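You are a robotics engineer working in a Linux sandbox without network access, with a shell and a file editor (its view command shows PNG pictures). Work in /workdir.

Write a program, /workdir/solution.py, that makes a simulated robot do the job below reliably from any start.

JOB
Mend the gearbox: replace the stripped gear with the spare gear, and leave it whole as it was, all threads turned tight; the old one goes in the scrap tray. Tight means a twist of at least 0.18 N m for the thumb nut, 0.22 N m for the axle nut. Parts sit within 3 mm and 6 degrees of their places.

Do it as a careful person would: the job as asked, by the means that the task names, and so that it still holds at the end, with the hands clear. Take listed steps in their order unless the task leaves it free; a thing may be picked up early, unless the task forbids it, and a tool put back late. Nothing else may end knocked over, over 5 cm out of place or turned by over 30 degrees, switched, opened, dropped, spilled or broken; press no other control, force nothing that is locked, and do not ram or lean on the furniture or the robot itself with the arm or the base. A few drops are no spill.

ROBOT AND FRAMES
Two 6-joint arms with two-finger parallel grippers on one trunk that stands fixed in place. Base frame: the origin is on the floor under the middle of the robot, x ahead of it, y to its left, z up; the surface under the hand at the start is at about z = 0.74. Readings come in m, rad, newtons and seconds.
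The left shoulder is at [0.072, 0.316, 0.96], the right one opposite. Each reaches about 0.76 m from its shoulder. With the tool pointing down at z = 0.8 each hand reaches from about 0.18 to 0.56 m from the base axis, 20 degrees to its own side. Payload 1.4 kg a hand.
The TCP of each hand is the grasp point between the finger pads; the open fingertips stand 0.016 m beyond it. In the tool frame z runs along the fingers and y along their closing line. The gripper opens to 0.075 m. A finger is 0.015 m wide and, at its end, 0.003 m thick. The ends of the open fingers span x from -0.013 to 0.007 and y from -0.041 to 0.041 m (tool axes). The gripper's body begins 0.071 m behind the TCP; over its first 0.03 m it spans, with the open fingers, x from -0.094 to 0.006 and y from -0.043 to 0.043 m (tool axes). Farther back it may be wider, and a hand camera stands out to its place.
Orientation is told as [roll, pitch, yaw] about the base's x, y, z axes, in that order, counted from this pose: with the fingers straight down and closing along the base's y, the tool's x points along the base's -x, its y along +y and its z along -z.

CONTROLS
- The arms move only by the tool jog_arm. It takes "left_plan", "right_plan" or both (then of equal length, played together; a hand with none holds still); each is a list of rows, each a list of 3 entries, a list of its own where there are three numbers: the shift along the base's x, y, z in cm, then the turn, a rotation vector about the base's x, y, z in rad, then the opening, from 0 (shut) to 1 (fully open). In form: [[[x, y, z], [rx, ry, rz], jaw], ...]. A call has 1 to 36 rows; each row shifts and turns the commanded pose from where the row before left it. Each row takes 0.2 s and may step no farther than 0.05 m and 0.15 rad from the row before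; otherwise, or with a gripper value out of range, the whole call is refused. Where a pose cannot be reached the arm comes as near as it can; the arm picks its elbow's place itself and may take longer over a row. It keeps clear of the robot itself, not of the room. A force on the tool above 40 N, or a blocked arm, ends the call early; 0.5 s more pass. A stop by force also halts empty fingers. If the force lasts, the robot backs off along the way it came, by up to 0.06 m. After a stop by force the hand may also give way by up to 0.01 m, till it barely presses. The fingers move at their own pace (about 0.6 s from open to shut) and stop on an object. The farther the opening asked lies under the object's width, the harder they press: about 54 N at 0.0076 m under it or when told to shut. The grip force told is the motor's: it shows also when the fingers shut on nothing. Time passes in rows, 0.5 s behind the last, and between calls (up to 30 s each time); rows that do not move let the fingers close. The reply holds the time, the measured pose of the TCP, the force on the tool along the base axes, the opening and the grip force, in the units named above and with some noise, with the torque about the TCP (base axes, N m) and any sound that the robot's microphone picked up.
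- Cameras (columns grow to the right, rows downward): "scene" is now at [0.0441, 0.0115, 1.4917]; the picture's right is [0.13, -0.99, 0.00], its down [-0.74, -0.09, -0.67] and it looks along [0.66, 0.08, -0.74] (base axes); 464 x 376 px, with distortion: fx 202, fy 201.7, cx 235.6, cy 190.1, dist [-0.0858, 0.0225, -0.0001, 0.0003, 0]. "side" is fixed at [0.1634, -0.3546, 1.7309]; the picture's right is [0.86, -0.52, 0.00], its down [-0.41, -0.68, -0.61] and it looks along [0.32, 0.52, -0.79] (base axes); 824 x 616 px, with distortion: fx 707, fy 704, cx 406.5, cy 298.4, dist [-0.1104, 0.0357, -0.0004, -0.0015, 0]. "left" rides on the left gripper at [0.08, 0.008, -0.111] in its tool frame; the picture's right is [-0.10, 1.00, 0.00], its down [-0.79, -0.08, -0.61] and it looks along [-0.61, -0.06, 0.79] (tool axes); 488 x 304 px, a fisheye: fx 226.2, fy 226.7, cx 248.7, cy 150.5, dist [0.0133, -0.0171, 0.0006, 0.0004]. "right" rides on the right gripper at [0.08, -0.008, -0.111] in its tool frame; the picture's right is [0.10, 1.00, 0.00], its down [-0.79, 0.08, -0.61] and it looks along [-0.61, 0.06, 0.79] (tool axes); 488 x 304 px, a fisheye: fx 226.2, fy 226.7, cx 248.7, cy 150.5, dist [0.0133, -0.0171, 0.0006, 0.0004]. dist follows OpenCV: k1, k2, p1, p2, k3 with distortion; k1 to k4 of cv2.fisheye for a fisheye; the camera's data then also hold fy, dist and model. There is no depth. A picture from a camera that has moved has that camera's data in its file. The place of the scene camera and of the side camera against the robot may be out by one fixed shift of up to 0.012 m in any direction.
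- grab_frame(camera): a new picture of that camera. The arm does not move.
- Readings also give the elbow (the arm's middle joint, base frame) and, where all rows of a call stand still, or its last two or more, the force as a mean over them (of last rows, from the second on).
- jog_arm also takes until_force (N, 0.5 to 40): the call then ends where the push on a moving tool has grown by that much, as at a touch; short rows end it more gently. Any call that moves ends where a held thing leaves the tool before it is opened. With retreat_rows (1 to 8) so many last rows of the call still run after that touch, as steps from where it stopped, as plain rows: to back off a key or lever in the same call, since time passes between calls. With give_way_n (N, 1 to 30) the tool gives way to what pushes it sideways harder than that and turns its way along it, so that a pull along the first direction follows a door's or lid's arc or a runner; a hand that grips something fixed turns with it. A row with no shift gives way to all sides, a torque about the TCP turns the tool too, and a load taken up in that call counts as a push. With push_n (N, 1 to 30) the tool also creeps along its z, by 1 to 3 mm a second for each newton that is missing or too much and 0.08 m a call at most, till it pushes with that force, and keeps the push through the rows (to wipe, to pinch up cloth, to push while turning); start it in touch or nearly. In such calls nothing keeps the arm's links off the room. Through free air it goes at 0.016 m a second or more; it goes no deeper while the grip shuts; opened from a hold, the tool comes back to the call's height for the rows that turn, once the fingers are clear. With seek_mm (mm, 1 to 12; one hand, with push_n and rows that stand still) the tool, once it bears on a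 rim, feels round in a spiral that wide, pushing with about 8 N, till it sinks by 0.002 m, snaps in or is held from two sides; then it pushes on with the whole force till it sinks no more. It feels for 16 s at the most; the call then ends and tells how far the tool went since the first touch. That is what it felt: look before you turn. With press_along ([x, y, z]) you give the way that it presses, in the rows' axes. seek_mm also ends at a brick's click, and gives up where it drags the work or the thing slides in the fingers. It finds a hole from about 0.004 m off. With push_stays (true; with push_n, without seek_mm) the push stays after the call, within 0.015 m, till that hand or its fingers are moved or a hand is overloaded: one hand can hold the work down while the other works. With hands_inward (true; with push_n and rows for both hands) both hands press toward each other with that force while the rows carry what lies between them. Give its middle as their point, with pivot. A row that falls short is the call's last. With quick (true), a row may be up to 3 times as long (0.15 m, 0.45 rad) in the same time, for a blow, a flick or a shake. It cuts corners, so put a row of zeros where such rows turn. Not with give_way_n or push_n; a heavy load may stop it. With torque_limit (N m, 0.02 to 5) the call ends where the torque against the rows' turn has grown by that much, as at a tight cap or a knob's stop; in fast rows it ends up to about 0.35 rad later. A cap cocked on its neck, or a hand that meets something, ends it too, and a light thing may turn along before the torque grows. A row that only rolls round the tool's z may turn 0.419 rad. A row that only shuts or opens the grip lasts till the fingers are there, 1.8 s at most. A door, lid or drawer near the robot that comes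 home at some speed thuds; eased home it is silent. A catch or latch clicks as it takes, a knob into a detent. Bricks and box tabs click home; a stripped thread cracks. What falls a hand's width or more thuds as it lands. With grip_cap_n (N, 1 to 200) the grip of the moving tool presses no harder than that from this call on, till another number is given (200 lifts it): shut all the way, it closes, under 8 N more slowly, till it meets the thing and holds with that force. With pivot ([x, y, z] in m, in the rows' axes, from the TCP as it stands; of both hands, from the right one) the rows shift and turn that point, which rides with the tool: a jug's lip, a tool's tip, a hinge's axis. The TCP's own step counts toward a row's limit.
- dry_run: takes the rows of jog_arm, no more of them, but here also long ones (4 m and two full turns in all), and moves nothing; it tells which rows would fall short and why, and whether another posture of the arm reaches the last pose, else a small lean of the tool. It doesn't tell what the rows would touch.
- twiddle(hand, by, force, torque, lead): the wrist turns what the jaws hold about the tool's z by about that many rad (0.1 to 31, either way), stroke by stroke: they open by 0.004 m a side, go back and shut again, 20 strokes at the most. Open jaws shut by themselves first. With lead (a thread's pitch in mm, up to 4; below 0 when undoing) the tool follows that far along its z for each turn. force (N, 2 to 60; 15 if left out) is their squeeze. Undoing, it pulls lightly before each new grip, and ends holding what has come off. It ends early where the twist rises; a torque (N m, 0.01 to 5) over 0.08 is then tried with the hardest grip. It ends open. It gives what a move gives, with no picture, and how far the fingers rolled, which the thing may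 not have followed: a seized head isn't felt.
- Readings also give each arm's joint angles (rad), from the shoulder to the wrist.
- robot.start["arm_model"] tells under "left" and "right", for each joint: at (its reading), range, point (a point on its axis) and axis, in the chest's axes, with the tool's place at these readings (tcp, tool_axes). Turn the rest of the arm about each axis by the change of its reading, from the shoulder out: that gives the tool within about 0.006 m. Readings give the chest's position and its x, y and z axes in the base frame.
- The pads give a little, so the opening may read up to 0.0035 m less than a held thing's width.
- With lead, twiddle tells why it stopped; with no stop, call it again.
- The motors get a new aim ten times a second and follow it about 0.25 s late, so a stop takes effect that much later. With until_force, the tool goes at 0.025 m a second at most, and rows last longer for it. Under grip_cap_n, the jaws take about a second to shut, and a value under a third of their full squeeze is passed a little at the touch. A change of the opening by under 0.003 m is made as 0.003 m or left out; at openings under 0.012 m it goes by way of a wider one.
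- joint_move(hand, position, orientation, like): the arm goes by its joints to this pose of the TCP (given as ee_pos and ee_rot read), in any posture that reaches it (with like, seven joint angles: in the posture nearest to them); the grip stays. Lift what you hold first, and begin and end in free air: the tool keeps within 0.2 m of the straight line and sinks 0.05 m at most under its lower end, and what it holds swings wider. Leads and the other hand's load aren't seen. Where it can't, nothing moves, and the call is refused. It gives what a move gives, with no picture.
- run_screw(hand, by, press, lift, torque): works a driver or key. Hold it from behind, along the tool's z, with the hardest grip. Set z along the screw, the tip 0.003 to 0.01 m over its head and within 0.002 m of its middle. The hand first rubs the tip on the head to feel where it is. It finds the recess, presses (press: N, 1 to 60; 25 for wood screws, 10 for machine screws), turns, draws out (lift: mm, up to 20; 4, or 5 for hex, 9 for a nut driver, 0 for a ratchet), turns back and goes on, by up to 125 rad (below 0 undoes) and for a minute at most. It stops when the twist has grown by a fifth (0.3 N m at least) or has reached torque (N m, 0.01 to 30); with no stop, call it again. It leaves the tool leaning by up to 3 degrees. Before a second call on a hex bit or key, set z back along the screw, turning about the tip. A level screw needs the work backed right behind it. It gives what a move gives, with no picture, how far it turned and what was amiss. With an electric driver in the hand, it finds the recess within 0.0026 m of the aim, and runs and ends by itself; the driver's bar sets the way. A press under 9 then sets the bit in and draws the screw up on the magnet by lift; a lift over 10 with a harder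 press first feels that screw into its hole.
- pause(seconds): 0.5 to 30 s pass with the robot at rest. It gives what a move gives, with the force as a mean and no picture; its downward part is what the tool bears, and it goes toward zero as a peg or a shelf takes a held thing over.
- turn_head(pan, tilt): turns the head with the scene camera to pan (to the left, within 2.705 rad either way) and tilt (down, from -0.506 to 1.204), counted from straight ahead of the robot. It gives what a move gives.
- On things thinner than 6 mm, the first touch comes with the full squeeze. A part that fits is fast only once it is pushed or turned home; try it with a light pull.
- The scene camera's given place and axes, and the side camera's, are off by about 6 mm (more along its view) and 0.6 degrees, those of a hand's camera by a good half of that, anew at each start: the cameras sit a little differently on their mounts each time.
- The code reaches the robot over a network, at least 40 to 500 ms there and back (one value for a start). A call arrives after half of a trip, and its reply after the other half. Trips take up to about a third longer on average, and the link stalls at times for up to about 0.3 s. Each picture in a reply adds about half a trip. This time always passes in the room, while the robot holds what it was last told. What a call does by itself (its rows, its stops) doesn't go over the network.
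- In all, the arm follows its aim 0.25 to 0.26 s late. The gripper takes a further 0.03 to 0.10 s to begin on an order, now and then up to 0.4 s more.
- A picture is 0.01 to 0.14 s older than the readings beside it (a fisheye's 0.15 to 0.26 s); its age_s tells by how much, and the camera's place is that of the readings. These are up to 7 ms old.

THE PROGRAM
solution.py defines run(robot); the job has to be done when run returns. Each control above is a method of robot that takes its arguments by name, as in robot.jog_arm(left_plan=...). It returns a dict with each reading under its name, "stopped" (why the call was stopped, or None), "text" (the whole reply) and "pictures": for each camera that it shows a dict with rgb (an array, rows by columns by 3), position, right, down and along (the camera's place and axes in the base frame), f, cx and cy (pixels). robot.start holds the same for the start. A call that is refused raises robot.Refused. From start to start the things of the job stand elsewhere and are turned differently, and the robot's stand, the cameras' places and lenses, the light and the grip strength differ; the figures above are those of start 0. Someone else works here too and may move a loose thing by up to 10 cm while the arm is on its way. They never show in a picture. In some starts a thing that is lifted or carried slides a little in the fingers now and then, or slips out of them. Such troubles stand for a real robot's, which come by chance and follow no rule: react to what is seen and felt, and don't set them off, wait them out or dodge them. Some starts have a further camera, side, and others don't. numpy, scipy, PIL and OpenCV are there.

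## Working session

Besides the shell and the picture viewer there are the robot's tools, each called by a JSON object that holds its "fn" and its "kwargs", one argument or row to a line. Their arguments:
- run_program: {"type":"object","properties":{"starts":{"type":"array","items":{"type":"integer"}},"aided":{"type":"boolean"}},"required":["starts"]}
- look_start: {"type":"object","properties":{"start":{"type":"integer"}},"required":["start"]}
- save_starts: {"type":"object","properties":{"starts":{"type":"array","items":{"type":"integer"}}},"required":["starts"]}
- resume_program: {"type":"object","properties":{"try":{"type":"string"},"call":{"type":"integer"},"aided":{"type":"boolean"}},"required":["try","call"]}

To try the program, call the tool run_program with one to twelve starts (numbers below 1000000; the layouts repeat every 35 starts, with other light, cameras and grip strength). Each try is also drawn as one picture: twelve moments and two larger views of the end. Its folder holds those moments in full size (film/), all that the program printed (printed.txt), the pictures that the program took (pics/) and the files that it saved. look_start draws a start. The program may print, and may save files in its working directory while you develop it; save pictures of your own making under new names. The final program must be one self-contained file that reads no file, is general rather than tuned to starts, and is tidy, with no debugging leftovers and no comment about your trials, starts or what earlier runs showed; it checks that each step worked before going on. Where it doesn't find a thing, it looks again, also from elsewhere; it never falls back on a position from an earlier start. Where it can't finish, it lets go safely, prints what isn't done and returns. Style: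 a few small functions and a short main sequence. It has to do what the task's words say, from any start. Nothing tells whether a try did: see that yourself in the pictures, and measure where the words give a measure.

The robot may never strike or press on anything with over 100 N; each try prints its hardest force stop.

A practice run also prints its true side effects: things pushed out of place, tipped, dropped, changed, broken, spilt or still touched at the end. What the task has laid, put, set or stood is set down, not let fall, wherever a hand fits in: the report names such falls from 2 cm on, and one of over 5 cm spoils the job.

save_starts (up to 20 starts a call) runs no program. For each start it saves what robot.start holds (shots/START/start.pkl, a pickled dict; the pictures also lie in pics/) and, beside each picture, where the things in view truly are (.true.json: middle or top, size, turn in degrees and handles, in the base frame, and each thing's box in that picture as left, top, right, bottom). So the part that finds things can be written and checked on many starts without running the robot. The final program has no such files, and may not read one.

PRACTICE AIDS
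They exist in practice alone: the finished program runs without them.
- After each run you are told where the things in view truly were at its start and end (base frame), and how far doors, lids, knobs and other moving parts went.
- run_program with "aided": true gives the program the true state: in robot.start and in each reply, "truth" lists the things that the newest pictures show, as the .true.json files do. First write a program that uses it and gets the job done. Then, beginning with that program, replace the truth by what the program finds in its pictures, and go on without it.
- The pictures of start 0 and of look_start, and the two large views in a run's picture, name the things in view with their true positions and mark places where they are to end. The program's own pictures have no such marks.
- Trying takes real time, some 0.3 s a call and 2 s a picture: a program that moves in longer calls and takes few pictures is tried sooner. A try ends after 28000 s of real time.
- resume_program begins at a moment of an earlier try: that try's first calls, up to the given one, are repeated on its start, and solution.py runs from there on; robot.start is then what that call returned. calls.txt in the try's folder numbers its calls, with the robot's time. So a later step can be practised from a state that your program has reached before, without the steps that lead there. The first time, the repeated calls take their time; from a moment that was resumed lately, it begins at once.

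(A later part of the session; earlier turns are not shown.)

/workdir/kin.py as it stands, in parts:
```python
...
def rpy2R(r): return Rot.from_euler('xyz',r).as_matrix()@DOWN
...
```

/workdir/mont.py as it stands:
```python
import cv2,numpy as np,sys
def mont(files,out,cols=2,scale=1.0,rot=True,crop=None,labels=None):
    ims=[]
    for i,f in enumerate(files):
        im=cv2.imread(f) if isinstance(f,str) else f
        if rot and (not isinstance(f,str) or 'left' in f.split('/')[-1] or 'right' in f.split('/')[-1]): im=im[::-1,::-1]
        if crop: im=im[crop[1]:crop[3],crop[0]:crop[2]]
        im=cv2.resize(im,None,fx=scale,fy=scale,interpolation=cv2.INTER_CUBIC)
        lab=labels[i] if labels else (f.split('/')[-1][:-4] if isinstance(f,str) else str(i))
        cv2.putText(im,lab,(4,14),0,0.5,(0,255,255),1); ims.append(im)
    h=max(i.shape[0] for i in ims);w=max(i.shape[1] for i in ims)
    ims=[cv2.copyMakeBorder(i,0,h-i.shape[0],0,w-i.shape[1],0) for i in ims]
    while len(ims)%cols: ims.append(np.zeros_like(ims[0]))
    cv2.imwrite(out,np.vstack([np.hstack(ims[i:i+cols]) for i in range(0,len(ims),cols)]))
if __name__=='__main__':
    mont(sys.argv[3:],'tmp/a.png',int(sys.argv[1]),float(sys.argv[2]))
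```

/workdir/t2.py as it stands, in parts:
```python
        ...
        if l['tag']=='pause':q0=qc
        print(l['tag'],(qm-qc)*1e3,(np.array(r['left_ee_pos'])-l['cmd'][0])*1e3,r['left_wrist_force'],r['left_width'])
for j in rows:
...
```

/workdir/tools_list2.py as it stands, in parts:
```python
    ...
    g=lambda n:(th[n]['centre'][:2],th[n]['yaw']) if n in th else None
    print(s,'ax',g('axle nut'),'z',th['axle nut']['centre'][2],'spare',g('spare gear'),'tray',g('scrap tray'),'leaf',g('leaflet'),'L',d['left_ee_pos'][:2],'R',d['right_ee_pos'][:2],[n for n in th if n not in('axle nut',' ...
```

View /workdir/tmp/a.png

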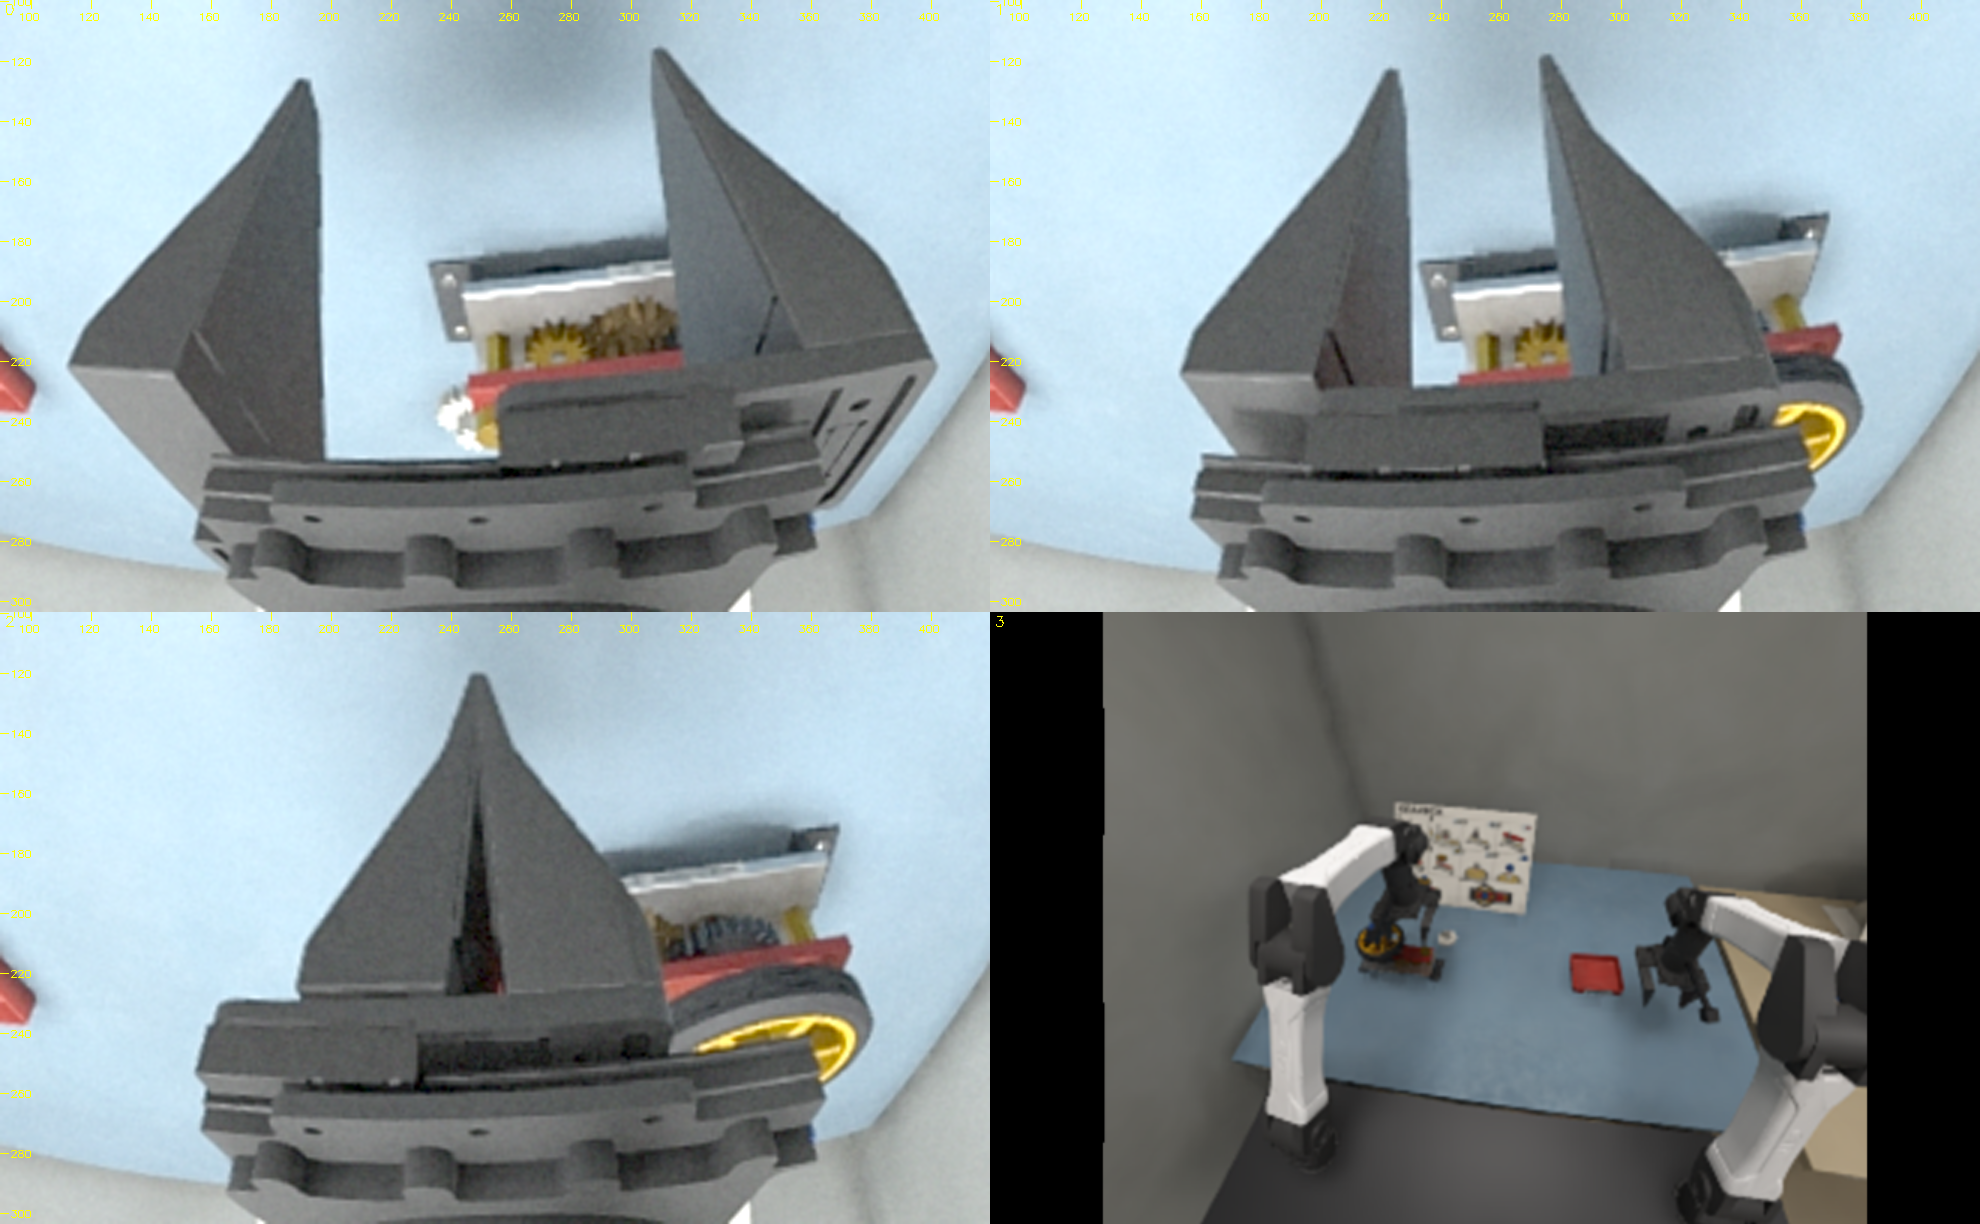

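```bash
cd /workdir; cat > vis.py <<'E'
import cv2
import numpy as np
from scipy.spatial.transform import Rotation as Rot

TABLE_Z = 0.74
TABLE_RGB = np.array([105., 135., 155.])
TABLE, RED, YELLOW, BLUE, BLACK, METAL, WHITE, BROWN, BRASS, ANY = range(10)


def rotation(vector):
    return cv2.Rodrigues(np.asarray(vector, float))[0]


def rotvec(R):
    return Rot.from_matrix(R).as_rotvec()


def pose(p=(0, 0, 0), R=np.eye(3)):
    T = np.eye(4)
    T[:3, :3], T[:3, 3] = R, p
    return T


def upright(p, yaw=0.0):
    return pose(p, rotation([0, 0, yaw]))


def apply(T, X):
    return X @ T[:3, :3].T + T[:3, 3]


def inv(T):
    return np.linalg.inv(T)


def unit(v):
    return v / np.linalg.norm(v, axis=-1, keepdims=True)


def twist(d, pivot):
    """The motion that shifts pivot by d[:3] and turns about it by d[3:]."""
    R = rotation(d[3:])
    return pose(pivot + d[:3] - R @ pivot, R)


def ramp(x, low, high):
    return np.clip((x - low) / (high - low), 0, 1)


def sample(image, uv):
    uv = uv.astype(np.float32)
    return cv2.remap(image, uv[..., 0], uv[..., 1], cv2.INTER_LINEAR, borderMode=cv2.BORDER_REPLICATE)


class View:
    def __init__(self, pic):
        self.pic = pic
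        R = np.array([pic['right'], pic['down'], pic['along']]).T
        self.T = pose(pic['position'], Rot.from_matrix(R).as_matrix())
        self.f = np.array([pic['f'], pic.get('fy', pic['f'])])
        self.c = np.array([pic['cx'], pic['cy']])
        self.k = np.asarray(pic['dist'], float)
        self.fisheye = pic.get('model') == 'fisheye'
        raw = pic['rgb'].astype(np.float32)
        self.size = np.array(raw.shape[1::-1])
        self.rgb = (raw * (TABLE_RGB / table_colour(raw))).astype(np.float32)
        smooth = cv2.GaussianBlur(self.rgb, (0, 0), 0.6)
        self.dx = cv2.Scharr(smooth, cv2.CV_32F, 1, 0) / 32
        self.dy = cv2.Scharr(smooth, cv2.CV_32F, 0, 1) / 32
        self.likeness = likeness(smooth)
        self.free = np.ones(raw.shape[:2], np.uint8)
        if self.fisheye:
            lit = cv2.GaussianBlur(raw.max(2), (0, 0), 2) > 8
            v, u = np.indices(lit.shape)
            self.free = (lit | (np.hypot(u - self.c[0], v - self.c[1]) < 0.9 * self.f[0])).astype(np.uint8)
            self.free = cv2.erode(self.free, np.ones((9, 9), np.uint8))

    def project(self, X):
        P = (X - self.T[:3, 3]) @ self.T[:3, :3]
        r = np.hypot(P[..., 0], P[..., 1]) + 1e-12
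        if self.fisheye:
            a = np.arctan2(r, P[..., 2])
            d = a * (1 + sum(k * np.minimum(a, 1.3) ** (2 * i + 2) for i, k in enumerate(self.k)))
        else:
            a = r / np.maximum(P[..., 2], 1e-3)
            d = a * (1 + self.k[0] * a ** 2 + self.k[1] * a ** 4)
        return P[..., :2] * (d / r)[..., None] * self.f + self.c

    def rays(self, uv):
        m = (uv - self.c) / self.f
        d = np.hypot(m[..., 0], m[..., 1]) + 1e-12
        a, terms = d, self.k if self.fisheye else self.k[:2]
        for _ in range(8):
            a = d / (1 + sum(k * a ** (2 * i + 2) for i, k in enumerate(terms)))
        a = a if self.fisheye else np.arctan(a)
        local = np.concatenate([m * (np.sin(a) / d)[..., None], np.cos(a)[..., None]], -1)
        return local @ self.T[:3, :3].T

    def on_plane(self, uv, z):
        d = self.rays(np.asarray(uv, float))
        return self.T[:3, 3] + d * ((z - self.T[2, 3]) / np.minimum(d[..., 2], -1e-6))[..., None]

    def is_free(self, uv):
        inside = np.all((uv > 2) & (uv < self.size - 3), -1)
        ij = np.clip(np.round(uv).astype(int), 0, self.size - 1)
        return inside & (self.free[ij[..., 1], ij[..., 0]] > 0)


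def table_colour(raw):
    px = cv2.GaussianBlur(raw, (0, 0), 2).reshape(-1, 3) + 1
    blue = np.log(px[:, 2] / px[:, 0])
    lit = px[:, 1] > 0.6 * np.percentile(px[:, 1], 75)
    top = np.percentile(blue[lit], 85)
    return np.median(px[lit & (np.abs(blue - top) < 0.08)], 0)


def likeness(rgb):
    """How well each pixel fits each material, from 0 to 1."""
    r, g, b = np.log(np.moveaxis(np.maximum(rgb, 0), -1, 0) + 6)
    light = np.exp(g)
    cool = b - r
    red = ramp(r - g, 0.25, 0.55) * ramp(g - b, 0.7, 0.4)
    yellow = ramp(g - b, 0.3, 0.65) * ramp(r - g, 0.75, 0.5)
    blue = ramp(cool, 0.52, 0.75)
    table = ramp(cool, 0.12, 0.27) * ramp(cool, 0.68, 0.52) * ramp(light, 30, 60)
    plain = (1 - red) * (1 - yellow) * (1 - blue)
    black = ramp(light, 100, 65) * plain
    white = ramp(light, 70, 130) * ramp(cool, 0.28, 0.15) * plain
    brown = ramp(-cool, 0.1, 0.35) * (1 - red)
    brass = np.maximum(ramp(-cool, 0.05, 0.4) * ramp(r - g, 0.9, 0.55), 0.3 * black)
    return np.stack([table, red, yellow, blue, black, 0.3 + 0.7 * plain, white, brown, brass, np.ones_like(r)], -1)


class Solid:
    """An upright box (size is a pair) or tube (size is a radius); lengths are given in mm."""

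    def __init__(self, material, x, y, size, z0, z1, bore=0.0, edges='tbs', yaw=0.0, lobes=None):
        self.material, self.edges, self.lobes = material, edges, lobes
        self.T = upright([x / 1e3, y / 1e3, 0], yaw)
        self.half = np.array(size) / 1e3
        self.z, self.bore = np.array([z0, z1]) / 1e3, bore / 1e3

    def hit(self, o, d):
        """Distance along each ray from o to this solid, both in the solid's frame."""
        d = np.where(np.abs(d) < 1e-9, 1e-9, d)
        near, far = np.sort((self.z[:, None] - o[2]) / d[:, 2], 0)
        if self.half.ndim:
            for i in (0, 1):
                a, b = np.sort((np.array([-1, 1])[:, None] * self.half[i] - o[i]) / d[:, i], 0)
                near, far = np.maximum(near, a), np.minimum(far, b)
        else:
            flat = d[:, 0] ** 2 + d[:, 1] ** 2
            mid = -(d[:, :2] @ o[:2]) / flat
            off = o[:2] @ o[:2] - mid ** 2 * flat
            chord = np.sqrt(np.maximum(self.half ** 2 - off, 0) / flat)
            near, far = np.maximum(near, mid - chord), np.minimum(far, mid + chord)
            chord = np.sqrt(np.maximum(self.bore ** 2 - off, 0) / flat)
            near = np.where(np.abs(near - mid) < chord, mid + chord, near)
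        return np.where((near < far) & (near > 0), near, np.inf)

    def lines(self, o, step=0.002):
        """Polylines along the edges that show from o."""
        if self.half.ndim:
            corners = self.half * np.array([[1, 1], [-1, 1], [-1, -1], [1, -1]])
            outline = [between(corners[i - 1], corners[i], step) for i in range(4)]
        else:
            outline = [circle(self.half, step, self.lobes)]
            spread = np.arccos(min(1.0, self.half / np.hypot(*o[:2])))
            a = np.arctan2(o[1], o[0]) + np.array([-spread, spread])
            corners = self.half * np.c_[np.cos(a), np.sin(a)]
        flat = [(line, self.z[1]) for line in outline if 't' in self.edges]
        flat += [(line, self.z[0]) for line in outline if 'b' in self.edges]
        flat += [(circle(self.bore, step / 2), self.z[1])] if 'h' in self.edges else []
        lines = [np.c_[line, np.full(len(line), z)] for line, z in flat]
        if 's' in self.edges:
            lines += [between(np.r_[c, self.z[0]], np.r_[c, self.z[1]], step) for c in corners]
        return lines


COUNTS = None
def count(n):
    if COUNTS is None: return n
    return COUNTS(n)


def between(a, b, step):
    return np.linspace(a, b, count(max(3, int(np.linalg.norm(b - a) / step))) + 1)


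def circle(radius, step, lobes=None):
    a = np.linspace(0, 2 * np.pi, count(max(16, int(2 * np.pi * radius / step))) + 1)
    r = radius + (lobes[1] / 1e3 * np.cos(lobes[0] * a) if lobes else 0 * a)
    return np.c_[r * np.cos(a), r * np.sin(a)]


def cast(placed, origin, rays):
    """Distance to, and material of, the first solid along each ray; placed holds (solid, pose) pairs."""
    depth, material = np.full(len(rays), np.inf), np.full(len(rays), TABLE)
    for solid, T in placed:
        t = solid.hit((origin - T[:3, 3]) @ T[:3, :3], rays @ T[:3, :3])
        material[t < depth] = solid.material
        depth = np.minimum(depth, t)
    return depth, material


def edge_points(placed, eye):
    lines = [apply(T, line) for solid, T in placed for line in solid.lines((eye - T[:3, 3]) @ T[:3, :3])]
    return np.vstack([(l[1:] + l[:-1]) / 2 for l in lines]), np.vstack([unit(np.diff(l, axis=0)) for l in lines])


def visible_edges(view, placed, others):
    """Edge points of the placed solids that show, their normals in the picture and the materials either side."""
    eye = view.T[:3, 3]
    X, along = edge_points(placed, eye)
    uv = view.project(X)
    tangent = (view.project(X + 1e-4 * along) - uv) * 20
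    normal = unit(tangent[:, ::-1] * [-1, 1] + 1e-9)
    index = np.flatnonzero(view.is_free(uv + 2 * normal) & view.is_free(uv - 2 * normal))
    depth, _ = cast(placed + others, eye, unit(X[index] - eye))
    index = index[depth > np.linalg.norm(X[index] - eye, axis=1) - 0.0012]
    sides = [cast(placed + others, eye, view.rays(uv[index] + s * normal[index]))[1] for s in (-1.8, 1.8)]
    weight = np.minimum(np.linalg.norm(tangent[index], axis=1) / 2.5, 1) * np.where(sides[0] == sides[1], 0.4, 1)
    return X[index], normal[index], np.array(sides), weight, index


def find_edges(view, uv, normal, sides, reach):
    """The best few edges across each point: offsets in pixels and scores."""
    s = np.arange(-reach - 2, reach + 2.1, 0.5)
    grid = uv[:, None] + s[None, :, None] * normal[:, None]
    dx, dy = sample(view.dx, grid), sample(view.dy, grid)
    across = np.linalg.norm(dx * normal[:, :1, None] + dy * normal[:, 1:, None], axis=2)
    total = np.sqrt((dx ** 2 + dy ** 2).sum(2)) + 1e-3
    ij = np.clip(np.round(grid).astype(int), 0, view.size - 1)
    fit = [view.likeness[ij[..., 1], ij[..., 0], m[:, None]] * view.is_free(grid) for m in sides]
    before, here, after = across[:, 3:-5], across[:, 4:-4], across[:, 5:-3]
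    score = (here >= before) * (here > after) * ramp(here, 2, 14) * (across / total)[:, 4:-4] ** 4
    score *= (0.05 + fit[0][:, :-8]) * (0.05 + fit[1][:, 8:]) * view.is_free(grid[:, 4:-4])
    wide = across[:, 2:-6], across[:, 6:-2]
    offset = s[4:-4] + np.clip(0.5 * (wide[1] - wide[0]) / np.maximum(2 * here - wide[0] - wide[1], 1e-3), -0.5, 0.5)
    best = np.argsort(-score, 1)[:, :4]
    return np.take_along_axis(offset, best, 1), np.take_along_axis(score, best, 1)


def jacobian(view, X, normal, pivot):
    uv = view.project(X)
    G = np.stack([((view.project(X + 1e-5 * e) - uv) * normal).sum(1) for e in np.eye(3)], 1) / 1e-5
    return np.hstack([G, np.cross(X - pivot, G)])


def match(offset, score, predicted, sigma):
    """Weight and target offset of each point, given where the model now puts it."""
    p = score * np.exp(-0.5 * ((offset - predicted[:, None]) / sigma) ** 2)
    total = p.sum(1) + 1e-12
    return total / (total + 0.1), (p * offset).sum(1) / total


def align(view, placed, others, pivot, spread, reach=(8, 3, 2)):
    """The motion of the placed solids that lays their edges on the picture's, and the share of edges found.

    spread is the covariance of the motion expected (shift, then turn about pivot)."""
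    d, prior = np.zeros(6), np.linalg.inv(spread)
    for r in reach:
        M = twist(d, pivot)
        X, normal, sides, weight, _ = visible_edges(view, [(s, M @ T) for s, T in placed], others)
        if len(X) < 8:
            return np.eye(4), 0.0, prior
        offset, score = find_edges(view, view.project(X), normal, sides, r)
        J, step = jacobian(view, X, normal, pivot + d[:3]), np.zeros(6)
        for sigma in np.repeat(np.geomspace(r / 2, 0.6, 6), 3):
            w, target = match(offset, score, J @ step, sigma)
            Jw = J.T * w * weight / (sigma ** 2 + 1)
            step = np.linalg.solve(Jw @ J + prior, Jw @ target - prior @ d)
        d = np.r_[d[:3] + step[:3], rotvec(rotation(step[3:]) @ rotation(d[3:]))]
    return twist(d, pivot), (w @ weight) / weight.sum(), Jw @ J + prior


def spread(shift, turn):
    return np.diag(np.r_[np.broadcast_to(shift, 3), np.broadcast_to(turn, 3)] ** 2)
E
cat > dbg.py <<'E'
from vis import *
def overlay(view,placed,others,scale=3,reach=2,crop=None,gamma=0.7,rot=True):
    im=(255*np.clip(view.rgb[...,::-1]/230,0,1)**gamma).astype(np.uint8)
    im=cv2.resize(im,None,fx=scale,fy=scale,interpolation=cv2.INTER_CUBIC)
    fr=cv2.resize(view.free,None,fx=scale,fy=scale,interpolation=cv2.INTER_NEAREST)
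    im[cv2.morphologyEx(fr,cv2.MORPH_GRADIENT,np.ones((2,2)))>0]=(255,0,255)
    X,n,sides,weight,_=visible_edges(view,placed,others)
    if len(X):
      uv=view.project(X); o,s=find_edges(view,uv,n,sides,reach); w,t=match(o,s,np.zeros(len(X)),0.6)
      for p,ww in zip(uv,w):
        cv2.circle(im,tuple(np.round(((p+0.5)*scale-0.5)*16).astype(int)),14,(0,255,0) if ww>0.5 else (0,0,255) if ww<.2 else (0,160,255),-1,cv2.LINE_AA,4)
    if crop=='auto':
        c=np.median(uv,0) if len(X) else view.c; crop=(int(np.clip(c[0]-120,0,248)),int(np.clip(c[1]-85,0,134)),240,170)
    if crop: im=im[crop[1]*scale:(crop[1]+crop[3])*scale,crop[0]*scale:(crop[0]+crop[2])*scale]
    return np.ascontiguousarray(im[::-1,::-1]) if rot else im
E
cat > t3.py <<'E'
from vis import *
from kin import rpy2R
import pickle
np.set_printoptions(precision=2,suppress=True,linewidth=200)
log=[l for l in pickle.load(open('runs/004_start0/log.pkl','rb')) if l['tag']=='pic']
Ms=[]
for l in log:
    v=View(l['pic']);Tt=pose(l['r']['left_ee_pos'],rpy2R(l['r']['left_ee_rot']));Ms.append(inv(Tt)@v.T)
print(np.std(Ms,0)*1000);M=np.mean(Ms,0);np.set_printoptions(precision=5);print(M)
for s in range(1,4):
    d=pickle.load(open(f'shots/{s}/start.pkl','rb'))
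    for h in('left','right'):
        v=View(d['pictures'][h]);Tt=pose(d[h+'_ee_pos'],rpy2R(d[h+'_ee_rot']));Q=inv(Tt)@v.T;print(h,Q[:3,3],rotvec(Q[:3,:3]),v.f,v.c,v.k,table_colour(d['pictures'][h]['rgb'].astype(np.float32)))
v.T=M;v.T[:3,:3]=Rot.from_matrix(M[:3,:3]).as_matrix()
v2=View(log[0]['pic']);v2.T=v.T;v=v2
def tri(obs,sg):
    A=[];b=[]
    for w,uv in obs:
        d=v.rays(np.array(uv,float));P=np.eye(3)-np.outer(d,d);A.append(P);b.append(P@(v.T[:3,3]-[0,sg*w/2,0]))
    return np.linalg.lstsq(np.vstack(A),np.hstack(b),rcond=None)[0]*1000
np.set_printoptions(precision=1)
print('tipL',tri([(.075,(190.5,126)),(.03,(223.7,123.3)),(0,(247.3,120.7))],-1))
print('tipR',tri([(.075,(309.5,116)),(.03,(275.3,118.7)),(0,(250.7,120.3))],1))
print('kneeL',tri([(.075,(173,150)),(.03,(209.3,149)),(0,(238.3,147))],-1))
print('kneeR',tri([(.075,(331,140)),(.03,(291,143)),(0,(261,145))],1))
print('outL',tri([(.075,(113.5,221)),(.03,(154.3,224)),(0,(189.7,225))],-1))
print('out2L',tri([(.075,(118,209)),(.03,(159,211)),(0,(192,212))],-1))
print('inL',tri([(.075,(148,223.5)),(.03,(199,224.5)),(0,(239.7,227))],-1))
print('inR',tri([(.075,(357.5,216)),(.03,(298,222)),(0,(258,226))],1))
print('outR',tri([(.075,(383,184)),(.03,(338,190)),(0,(302,195))],1))
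for uv,sg in (((196.5,140),-1),((198.5,253),-1),((307,130),1),((317,222),1)):
    d=v.rays(np.array(uv,float));t=(sg*0.0375-v.T[1,3])/d[1];print('inner',(v.T[:3,3]+t*d)*1000)
E
python3 t3.py
```

```text
[[1.16 0.74 0.93 0.32]
 [0.11 1.12 1.1  0.26]
 [1.07 0.93 0.72 0.15]
 [0.   0.   0.   0.  ]]
[[-0.09695 -0.78706 -0.60921  0.08051]
 [ 0.99529 -0.07607 -0.06011  0.00764]
 [ 0.00097 -0.61217  0.79073 -0.11057]
 [ 0.       0.       0.       1.     ]]
left [ 0.08135  0.00785 -0.1102 ] [-0.49652 -0.54803  1.60153] [226.2 226.7] [248.7 150.5] [ 0.0133 -0.0171  0.0006  0.0004] [ 83.2944   97.88825 101.09194]
right [ 0.08165 -0.00675 -0.11171] [-0.53224 -0.48468  1.41617] [226.2 226.7] [248.7 150.5] [ 0.0133 -0.0171  0.0006  0.0004] [ 93.72465 110.60325 115.87975]
left [ 0.08064  0.00738 -0.11061] [-0.49683 -0.54487  1.60154] [226.2 226.7] [248.7 150.5] [ 0.0133 -0.0171  0.0006  0.0004] [110.27496 132.60916 150.33176]
right [ 0.08094 -0.00926 -0.11165] [-0.53437 -0.48159  1.41629] [226.2 226.7] [248.7 150.5] [ 0.0133 -0.0171  0.0006  0.0004] [ 87.2905 104.6044 118.3742]
left [ 0.08081  0.00838 -0.11044] [-0.49604 -0.54861  1.60065] [226.2 226.7] [248.7 150.5] [ 0.0133 -0.0171  0.0006  0.0004] [100.85304 119.66589 138.8412 ]
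right [ 0.08133 -0.00758 -0.1118 ] [-0.53443 -0.48388  1.41461] [226.2 226.7] [248.7 150.5] [ 0.0133 -0.0171  0.0006  0.0004] [ 93.23778 110.29803 127.58408]
tipL [ 8.5 -0.5 13.7]
tipR [ 9.   2.  12.9]
kneeL [  8.8  -5.4 -13. ]
kneeR [ 10.6   7.4 -16.1]
outL [  9.4 -22.7 -62.5]
out2L [  9.7 -22.6 -55.9]
inL [ 11.   -2.6 -64.1]
inR [ 11.5   4.  -65.4]
outR [ 10.2  22.6 -51. ]
inner [ -4.9 -37.5  16.8]
inner [-49.3 -37.5 -45.5]
inner [ 0.5 37.5 10.1]
inner [-34.6  37.5 -36.2]
```

```bash
cd /workdir; cat > fitfinger.py <<'E'
from vis import *
from kin import rpy2R
from scipy.optimize import least_squares
import pickle
np.set_printoptions(precision=2,suppress=True,linewidth=200)
data=[]
for s in range(35):
    d=pickle.load(open(f'shots/{s}/start.pkl','rb'))
    for h in('left','right'):
        v=View(d['pictures'][h]);Tt=pose(d[h+'_ee_pos'],rpy2R(d[h+'_ee_rot']));v.T=inv(Tt)@v.T;data.append([(s,h),v,0.075])
for l in [l for l in pickle.load(open('runs/004_start0/log.pkl','rb')) if l['tag']=='pic'][-6:-2]:
    v=View(l['pic']);data.append([(0,'left'),v,l['r']['left_width']])
Mn={}
for h in ('left','right'):
    Ts=np.array([d[1].T for d in data[:70] if d[0][1]==h]);Mn[h]=pose(Ts[:,:3,3].mean(0),Rot.from_matrix(Ts[:,:3,:3]).mean().as_matrix());print(h,Mn[h][:3,3]*1000,rotvec(Mn[h][:3,:3])*1000)
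keys=sorted({d[0] for d in data})
P0=dict(xf=7.,ztip=16.,ytip=2.6,yk=6.4,zk=-13.,yo=22.6,zo=-53.,xb0=1.,xb1=-49.,zb=-63.)
names=list(P0)
def model(p,w):
    p=dict(zip(names,p));X=[];A=[];S=[]
    for sg in(-1,1):
        V=lambda x,y,z:np.array([x,sg*(y+w*500),z])/1e3
        segs=[(V(p['xf'],p['ytip'],p['ztip']),V(p['xf'],p['yk'],p['zk']),14,1),(V(p['xf'],p['yk'],p['zk']),V(p['xf'],p['yo'],p['zo']),20,1),(V(p['xf'],p['yo'],p['zo']),V(p['xf'],p['yo'],p['zb']),4,1),
              (V(p['xb0']+(p['xb1']-p['xb0'])*.15,0,16-61*.15),V(p['xb0']+(p['xb1']-p['xb0'])*.75,0,16-61*.75),20,-1),(V(p['xf'],p['ytip']*.8,p['ztip']),V(p['xf'],p['ytip']*.2,p['ztip']),4,sg*0+1)]
        for i,(a,b,n,side) in enumerate(segs):
            t=np.linspace(.1,.9,n)[:,None];X.append(a+t*(b-a));A.append(np.tile(unit(b-a),(n,1))*(side*sg*(-1 if i==4 else 1)))
    return np.vstack(X),np.vstack(A)
p=np.array(list(P0.values()));E={k:np.zeros(6) for k in keys}
piv=np.array([.08,0,-.111])
prior=np.array([.002]*3+[.005]*3)
for it,reach in enumerate((8,5,3,2,2,2)):
    n=len(p);N=n+6*len(keys);H=np.zeros((N,N));g=np.zeros(N);res=[]
    for key,v,w in data:
        v.T=twist(E[key],Mn[key[1]][:3,3])@Mn[key[1]]
        X,A=model(p,w);uv=v.project(X);t=v.project(X+1e-4*A)-uv;nr=unit(t[:,::-1]*[-1,1])
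        sides=np.array([[ANY]*len(X),[ANY]*len(X)])
        o,s=find_edges(v,uv,nr,sides,reach)
        a=sample(v.rgb,(uv+(reach+1)*nr)[:,None])[:,0,1];b=sample(v.rgb,(uv-(reach+1)*nr)[:,None])[:,0,1]
        ww,tg=match(o,s**2,np.zeros(len(X)),reach/2);ww=ww*(np.maximum(a,b)>80)*(np.minimum(a,b)<75)
        Jc=-jacobian(v,X,nr,v.T[:3,3]);Jp=np.stack([((v.project(model(p+0.01*e,w)[0])-uv)*nr).sum(1)/0.01 for e in np.eye(n)],1)
        J=np.zeros((len(X),N));J[:,:n]=Jp;i=n+6*keys.index(key);J[:,i:i+6]=Jc
        H+=(J.T*ww)@J/0.5**2;g+=(J.T*ww)@tg/0.5**2;res.append(np.sqrt((ww*tg**2).sum()/ww.sum()))
    for j,k in enumerate(keys):
        i=n+6*j;H[i:i+6,i:i+6]+=np.diag(prior**-2);g[i:i+6]-=E[k]/prior**2
    H[:n,:n]+=np.eye(n)*0.1
    st=np.linalg.solve(H,g);p+=st[:n]
    for j,k in enumerate(keys):E[k]+=st[n+6*j:n+6*j+6]
    print(it,np.mean(res),dict(zip(names,np.round(p,2).tolist())))
Es=np.array(list(E.values()));print(Es.mean(0)*1e3,Es.std(0)*1e3);print(E[(0,'left')]*1e3);print(Es[:10]*1e3)
pickle.dump((Mn,E),open('mounts.pkl','wb'))
from mont import mont
ims=[]
for key,v,w in (data[0],data[1],data[-2],data[9]):
    im=cv2.resize(np.clip(v.rgb[...,::-1]*1.4,0,255).astype(np.uint8),None,fx=3,fy=3,interpolation=cv2.INTER_CUBIC)
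    for q in v.project(model(p,w)[0]): cv2.circle(im,tuple(np.round(((q+0.5)*3-0.5)*16).astype(int)),16,(0,0,255),-1,cv2.LINE_AA,4)
    ims.append(im[300:780,280:1230])
mont(ims,'tmp/a.png',2,1,rot=False)
E
python3 fitfinger.py
```

```text
left [  80.5     7.78 -110.54] [-496.57 -547.3  1601.66]
right [  80.65   -7.99 -111.52] [-533.48 -483.52 1415.53]
0 3.077736151498832 {'xf': 7.78, 'ztip': 12.95, 'ytip': 1.75, 'yk': 6.38, 'zk': -12.68, 'yo': 22.81, 'zo': -52.53, 'xb0': -7.64, 'xb1': -46.12, 'zb': -63.12}
1 0.5282498243524083 {'xf': 7.53, 'ztip': 13.32, 'ytip': 2.14, 'yk': 6.83, 'zk': -13.0, 'yo': 23.1, 'zo': -52.18, 'xb0': -8.07, 'xb1': -45.24, 'zb': -63.33}
2 0.38184753151688705 {'xf': 7.43, 'ztip': 13.51, 'ytip': 2.25, 'yk': 6.89, 'zk': -12.87, 'yo': 23.17, 'zo': -52.11, 'xb0': -7.95, 'xb1': -45.23, 'zb': -63.55}
3 0.3276334711717094 {'xf': 7.42, 'ztip': 13.39, 'ytip': 2.29, 'yk': 6.94, 'zk': -13.02, 'yo': 23.15, 'zo': -52.13, 'xb0': -7.47, 'xb1': -45.5, 'zb': -63.76}
4 0.30397441665695374 {'xf': 7.45, 'ztip': 13.31, 'ytip': 2.27, 'yk': 6.95, 'zk': -13.11, 'yo': 23.12, 'zo': -52.16, 'xb0': -7.28, 'xb1': -45.58, 'zb': -63.94}
5 0.29819188487656806 {'xf': 7.48, 'ztip': 13.26, 'ytip': 2.26, 'yk': 6.93, 'zk': -13.16, 'yo': 23.09, 'zo': -52.17, 'xb0': -7.25, 'xb1': -45.62, 'zb': -64.11}
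[-0.   -0.29  0.   -2.16  2.64 -1.53] [2.59 1.85 2.74 7.48 3.46 5.74]
[-2.73  0.12  0.18  5.73  5.41  5.21]
[[ -2.73   0.12   0.18   5.73   5.41   5.21]
 [  2.77   0.46  -2.99  -9.29   3.09  -5.6 ]
 [ -0.68  -0.6   -1.7    1.04   6.32   2.22]
 [ -3.44  -3.13   4.55  -7.44   2.59  -6.26]
 [  1.24  -1.79  -4.38   4.98   1.48   4.06]
 [ -1.29   2.01   1.37 -12.19   0.61  -1.85]
 [ -0.62  -0.16  -4.38  -3.64   2.5    7.78]
 [  0.06   0.25  -1.86  -9.47   3.2   -6.28]
 [ -0.55   1.44   1.91   4.74  -0.11   3.46]
 [  5.71   0.48  -4.88  -7.22   2.03  -9.57]]
```

View /workdir/tmp/a.png

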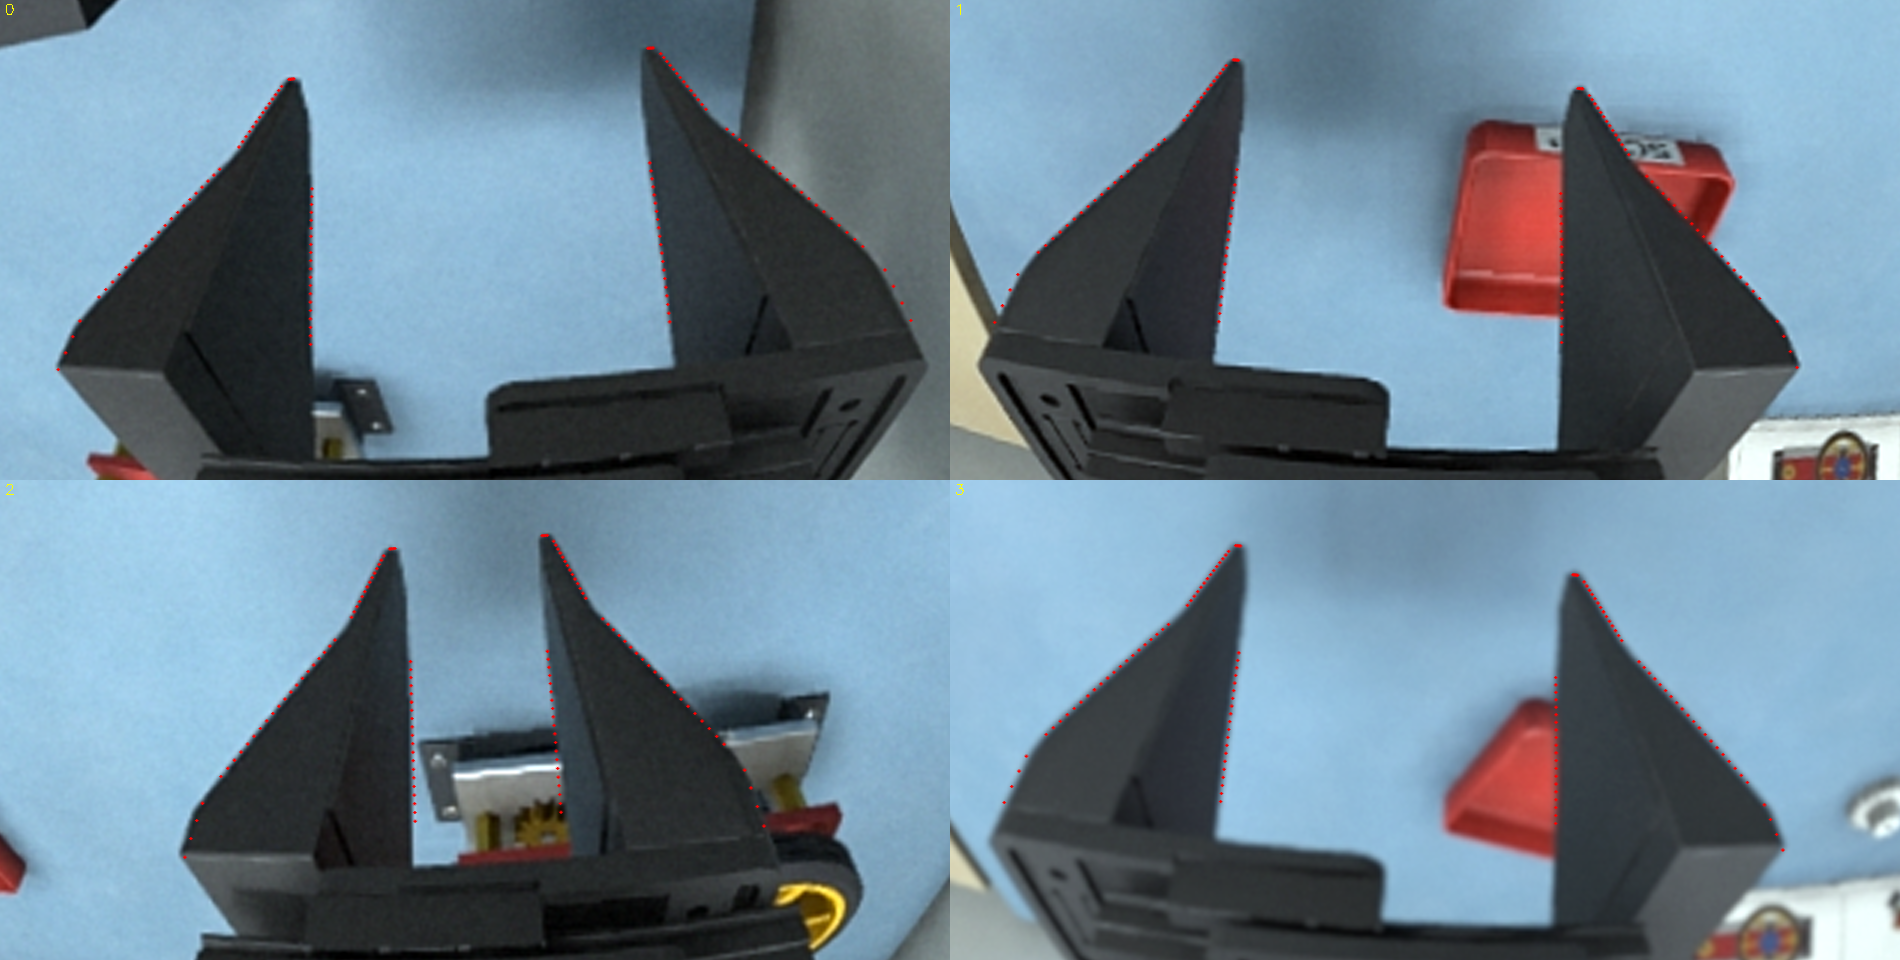

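```bash
cd /workdir; cat > model0.py <<'E'
from vis import *
P0=dict(px=34.,py0=-132.,py1=66.,pz=768.,pz0=760.,fx=27.,fy0=-150.,fy1=84.,fz=742.,sx=17.,sy0=-142.,sy1=76.,sr=3.5,
  bx=21.,by0=-127.5,by1=61.5,bz0=804.,bz1=814.,ny0=-113.,ny1=48.,nr=13.,nz0=818.,nz1=829.,nb=3.,
  tr=60.,tz0=838.,tz1=856.,rr=49.,ri=45.5,rz=857.,hr=17.,hz=872.,kr=18.,ka=1.5,kz0=885.,kz1=901.,kb=6.,kyaw=0.)
def build(p):
    class P: pass
    P.__dict__.keys(); [setattr(P,k,v) for k,v in p.items()]
    S=Solid
    m=[S(METAL,0,(P.py0+P.py1)/2,(P.px,(P.py1-P.py0)/2),P.pz0,P.pz,edges='tb'),
       S(BLACK,0,P.fy0+15,(P.fx,15),740,P.fz,edges='t'),S(BLACK,0,P.fy1-15,(P.fx,15),740,P.fz,edges='t'),
       S(BLACK,0,P.py0+5,(P.fx,5),740,P.pz0,edges=''),S(BLACK,0,P.py1-5,(P.fx,5),740,P.pz0,edges='')]
    m+=[S(METAL,a*P.sx,y,P.sr,742,743,edges='t') for a in(-1,1) for y in(P.sy0,P.sy1)]
    m+=[S(RED,0,(P.by0+P.by1)/2,(P.bx,(P.by1-P.by0)/2),P.bz0,P.bz1)]
    m+=[S(BRASS,0,y,P.nr,P.nz0,P.nz1,bore=P.nb,edges='tbsh') for y in(P.ny0,P.ny1)]
    m+=[S(BRASS,0,y,6,768,804,edges='') for y in(P.ny0,P.ny1)]
    m+=[S(BLACK,0,0,32,788,800,edges=''),S(BROWN,0,-43,27,772,784,edges=''),S(BRASS,0,-83,17,772,784,edges='')]
    m+=[S(BLACK,0,0,P.tr,P.tz0,P.tz1,bore=P.rr,edges='tbs'),S(YELLOW,0,0,P.rr,838,P.rz,bore=P.ri,edges='th'),S(ANY,0,0,P.ri,838,855,edges=''),S(YELLOW,0,0,P.hr,836,P.hz,edges='')]
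    m+=[S(BLUE,0,0,P.kr,P.kz0,P.kz1,bore=P.kb,edges='tbh',lobes=(5,P.ka),yaw=P.kyaw/20)]
    return m
def gripper_mask(view,Ttool,w,hand='left'):
    free=view.free
    for sg in(-1,1):
        pts=np.array([[7.5,0,14],[7.5,2.5,14],[0,0,14],[7.5,7,-13],[7.5,23,-51],[7.5,24,-66],[-30,0,-28],[-50,0,-50],[-70,0,-70],[-70,24,-70],[7.5,0,-66]])*[1,sg,1]+[0,sg*w*500,0]
        for part in ([0,1,2,3,6],[3,4,5,6,7,8,9,10]):
            uv=view.project(apply(Ttool,pts[part]/1e3))
            h=cv2.convexHull(np.round(uv).astype(np.int32));cv2.fillPoly(free,[h],0);cv2.polylines(free,[h],True,0,3)
    y=np.linspace(-45-w*300,45+w*300,12)
    uv=view.project(apply(Ttool,np.c_[y*0+8,y,y*0-62]/1e3));poly=np.vstack([uv,[[uv[-1,0],400],[uv[0,0],400]]])
    cv2.fillPoly(free,[np.round(poly).astype(np.int32)],0)
E
cat > t4.py <<'E'
from model0 import *
from dbg import *
from mont import mont
import pickle,time
np.set_printoptions(precision=2,suppress=True,linewidth=200)
Mn,E=pickle.load(open('mounts.pkl','rb'))
M=twist(E[(0,'left')],Mn['left'][:3,3])@Mn['left']
log=[l for l in pickle.load(open('runs/004_start0/log.pkl','rb')) if l['tag']=='pic']
G=pose([.507,.35,0]);placed=[(s,G@s.T) for s in build(P0)]
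ims=[];out=[]
for l in log[:25]:
    t=time.time();v=View(l['pic']);Tr=v.T@inv(Mn['left']);v.T=Tr@M;gripper_mask(v,Tr,l['r']['left_width'])
    piv=Tr[:3,3]
    for k in range(2):
        D,q,H=align(v,placed,[],piv,spread(.008,.06),reach=(20,10,5,3) if k==0 else (4,2))
        v.T=inv(D)@v.T
    Tt=v.T@inv(M);print(round(q,2),(Tt[:3,3]-Tr[:3,3])*1e3,np.degrees(rotvec(Tt[:3,:3]@Tr[:3,:3].T)),round(time.time()-t,2))
    ims.append(overlay(v,placed,[],2,crop='auto'));out.append((v,Tr))
mont(ims[:16],'tmp/a.png',4,1,rot=False)
E
python3 t4.py
```

```text
0.73 [-1.68  0.82 -0.79] [ 1.31 -2.57 -0.53] 0.26
0.68 [-2.1   1.93 -1.05] [ 0.77 -2.64 -1.09] 0.26
0.73 [-3.09  0.57  0.92] [ 1.46 -1.88 -0.44] 0.27
0.67 [-1.43 -2.33 -0.6 ] [ 2.04 -2.28 -0.14] 0.37
0.62 [ 1.78 -0.18 -2.53] [ 1.94 -2.52 -0.32] 0.32
0.6 [-3.86 -0.83  1.89] [ 0.85 -3.19 -1.28] 0.27
0.54 [-4.87 -1.34  0.25] [ 1.06 -2.3   0.68] 0.37
0.41 [-7.56 -4.01 -9.95] [ 1.99 -8.36  1.01] 0.26
0.55 [-5.04  1.39  0.48] [ 1.21 -1.89 -0.26] 0.3
0.71 [-2.12 -1.73 -0.83] [ 1.91 -2.67 -0.67] 0.27
0.71 [-4.28 -3.16 -3.17] [ 2.45 -2.22 -1.16] 0.48
0.69 [-3.51 -1.72 -1.16] [ 2.42 -2.4  -1.3 ] 0.37
0.74 [-3.13 -1.   -0.28] [ 2.65 -1.92 -0.87] 0.24
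0.6 [-5.44 -0.38 -0.22] [ 0.84 -2.8  -1.81] 0.26
0.59 [-3.44  4.34  0.94] [-1.07 -2.79 -1.74] 0.21
0.62 [-3.45 -2.24  0.14] [ 1.04 -2.71 -1.48] 0.32
0.66 [-3.13 -1.2  -1.42] [ 1.72 -2.73 -1.  ] 0.39
0.7 [-2.72 -0.45 -2.48] [ 2.11 -2.44 -0.4 ] 0.28
0.73 [-2.36  2.38  0.22] [ 0.17 -3.34 -0.86] 0.27
0.66 [-0.18 -0.62  0.67] [ 0.23 -1.45 -1.18] 0.36
0.6 [0.39 1.61 1.43] [ 0.88 -0.46 -0.59] 0.29
0.74 [ 2.95 -0.4   2.03] [ 0.28  0.2  -0.98] 0.24
0.76 [-2.37 -0.09 -0.72] [ 0.26 -2.56 -1.17] 0.26
0.72 [-3.27 -2.73 -0.89] [ 1.95 -2.36 -0.87] 0.2
0.66 [-5.5  -6.24 10.78] [ 2.32  0.15 -0.57] 0.1
```

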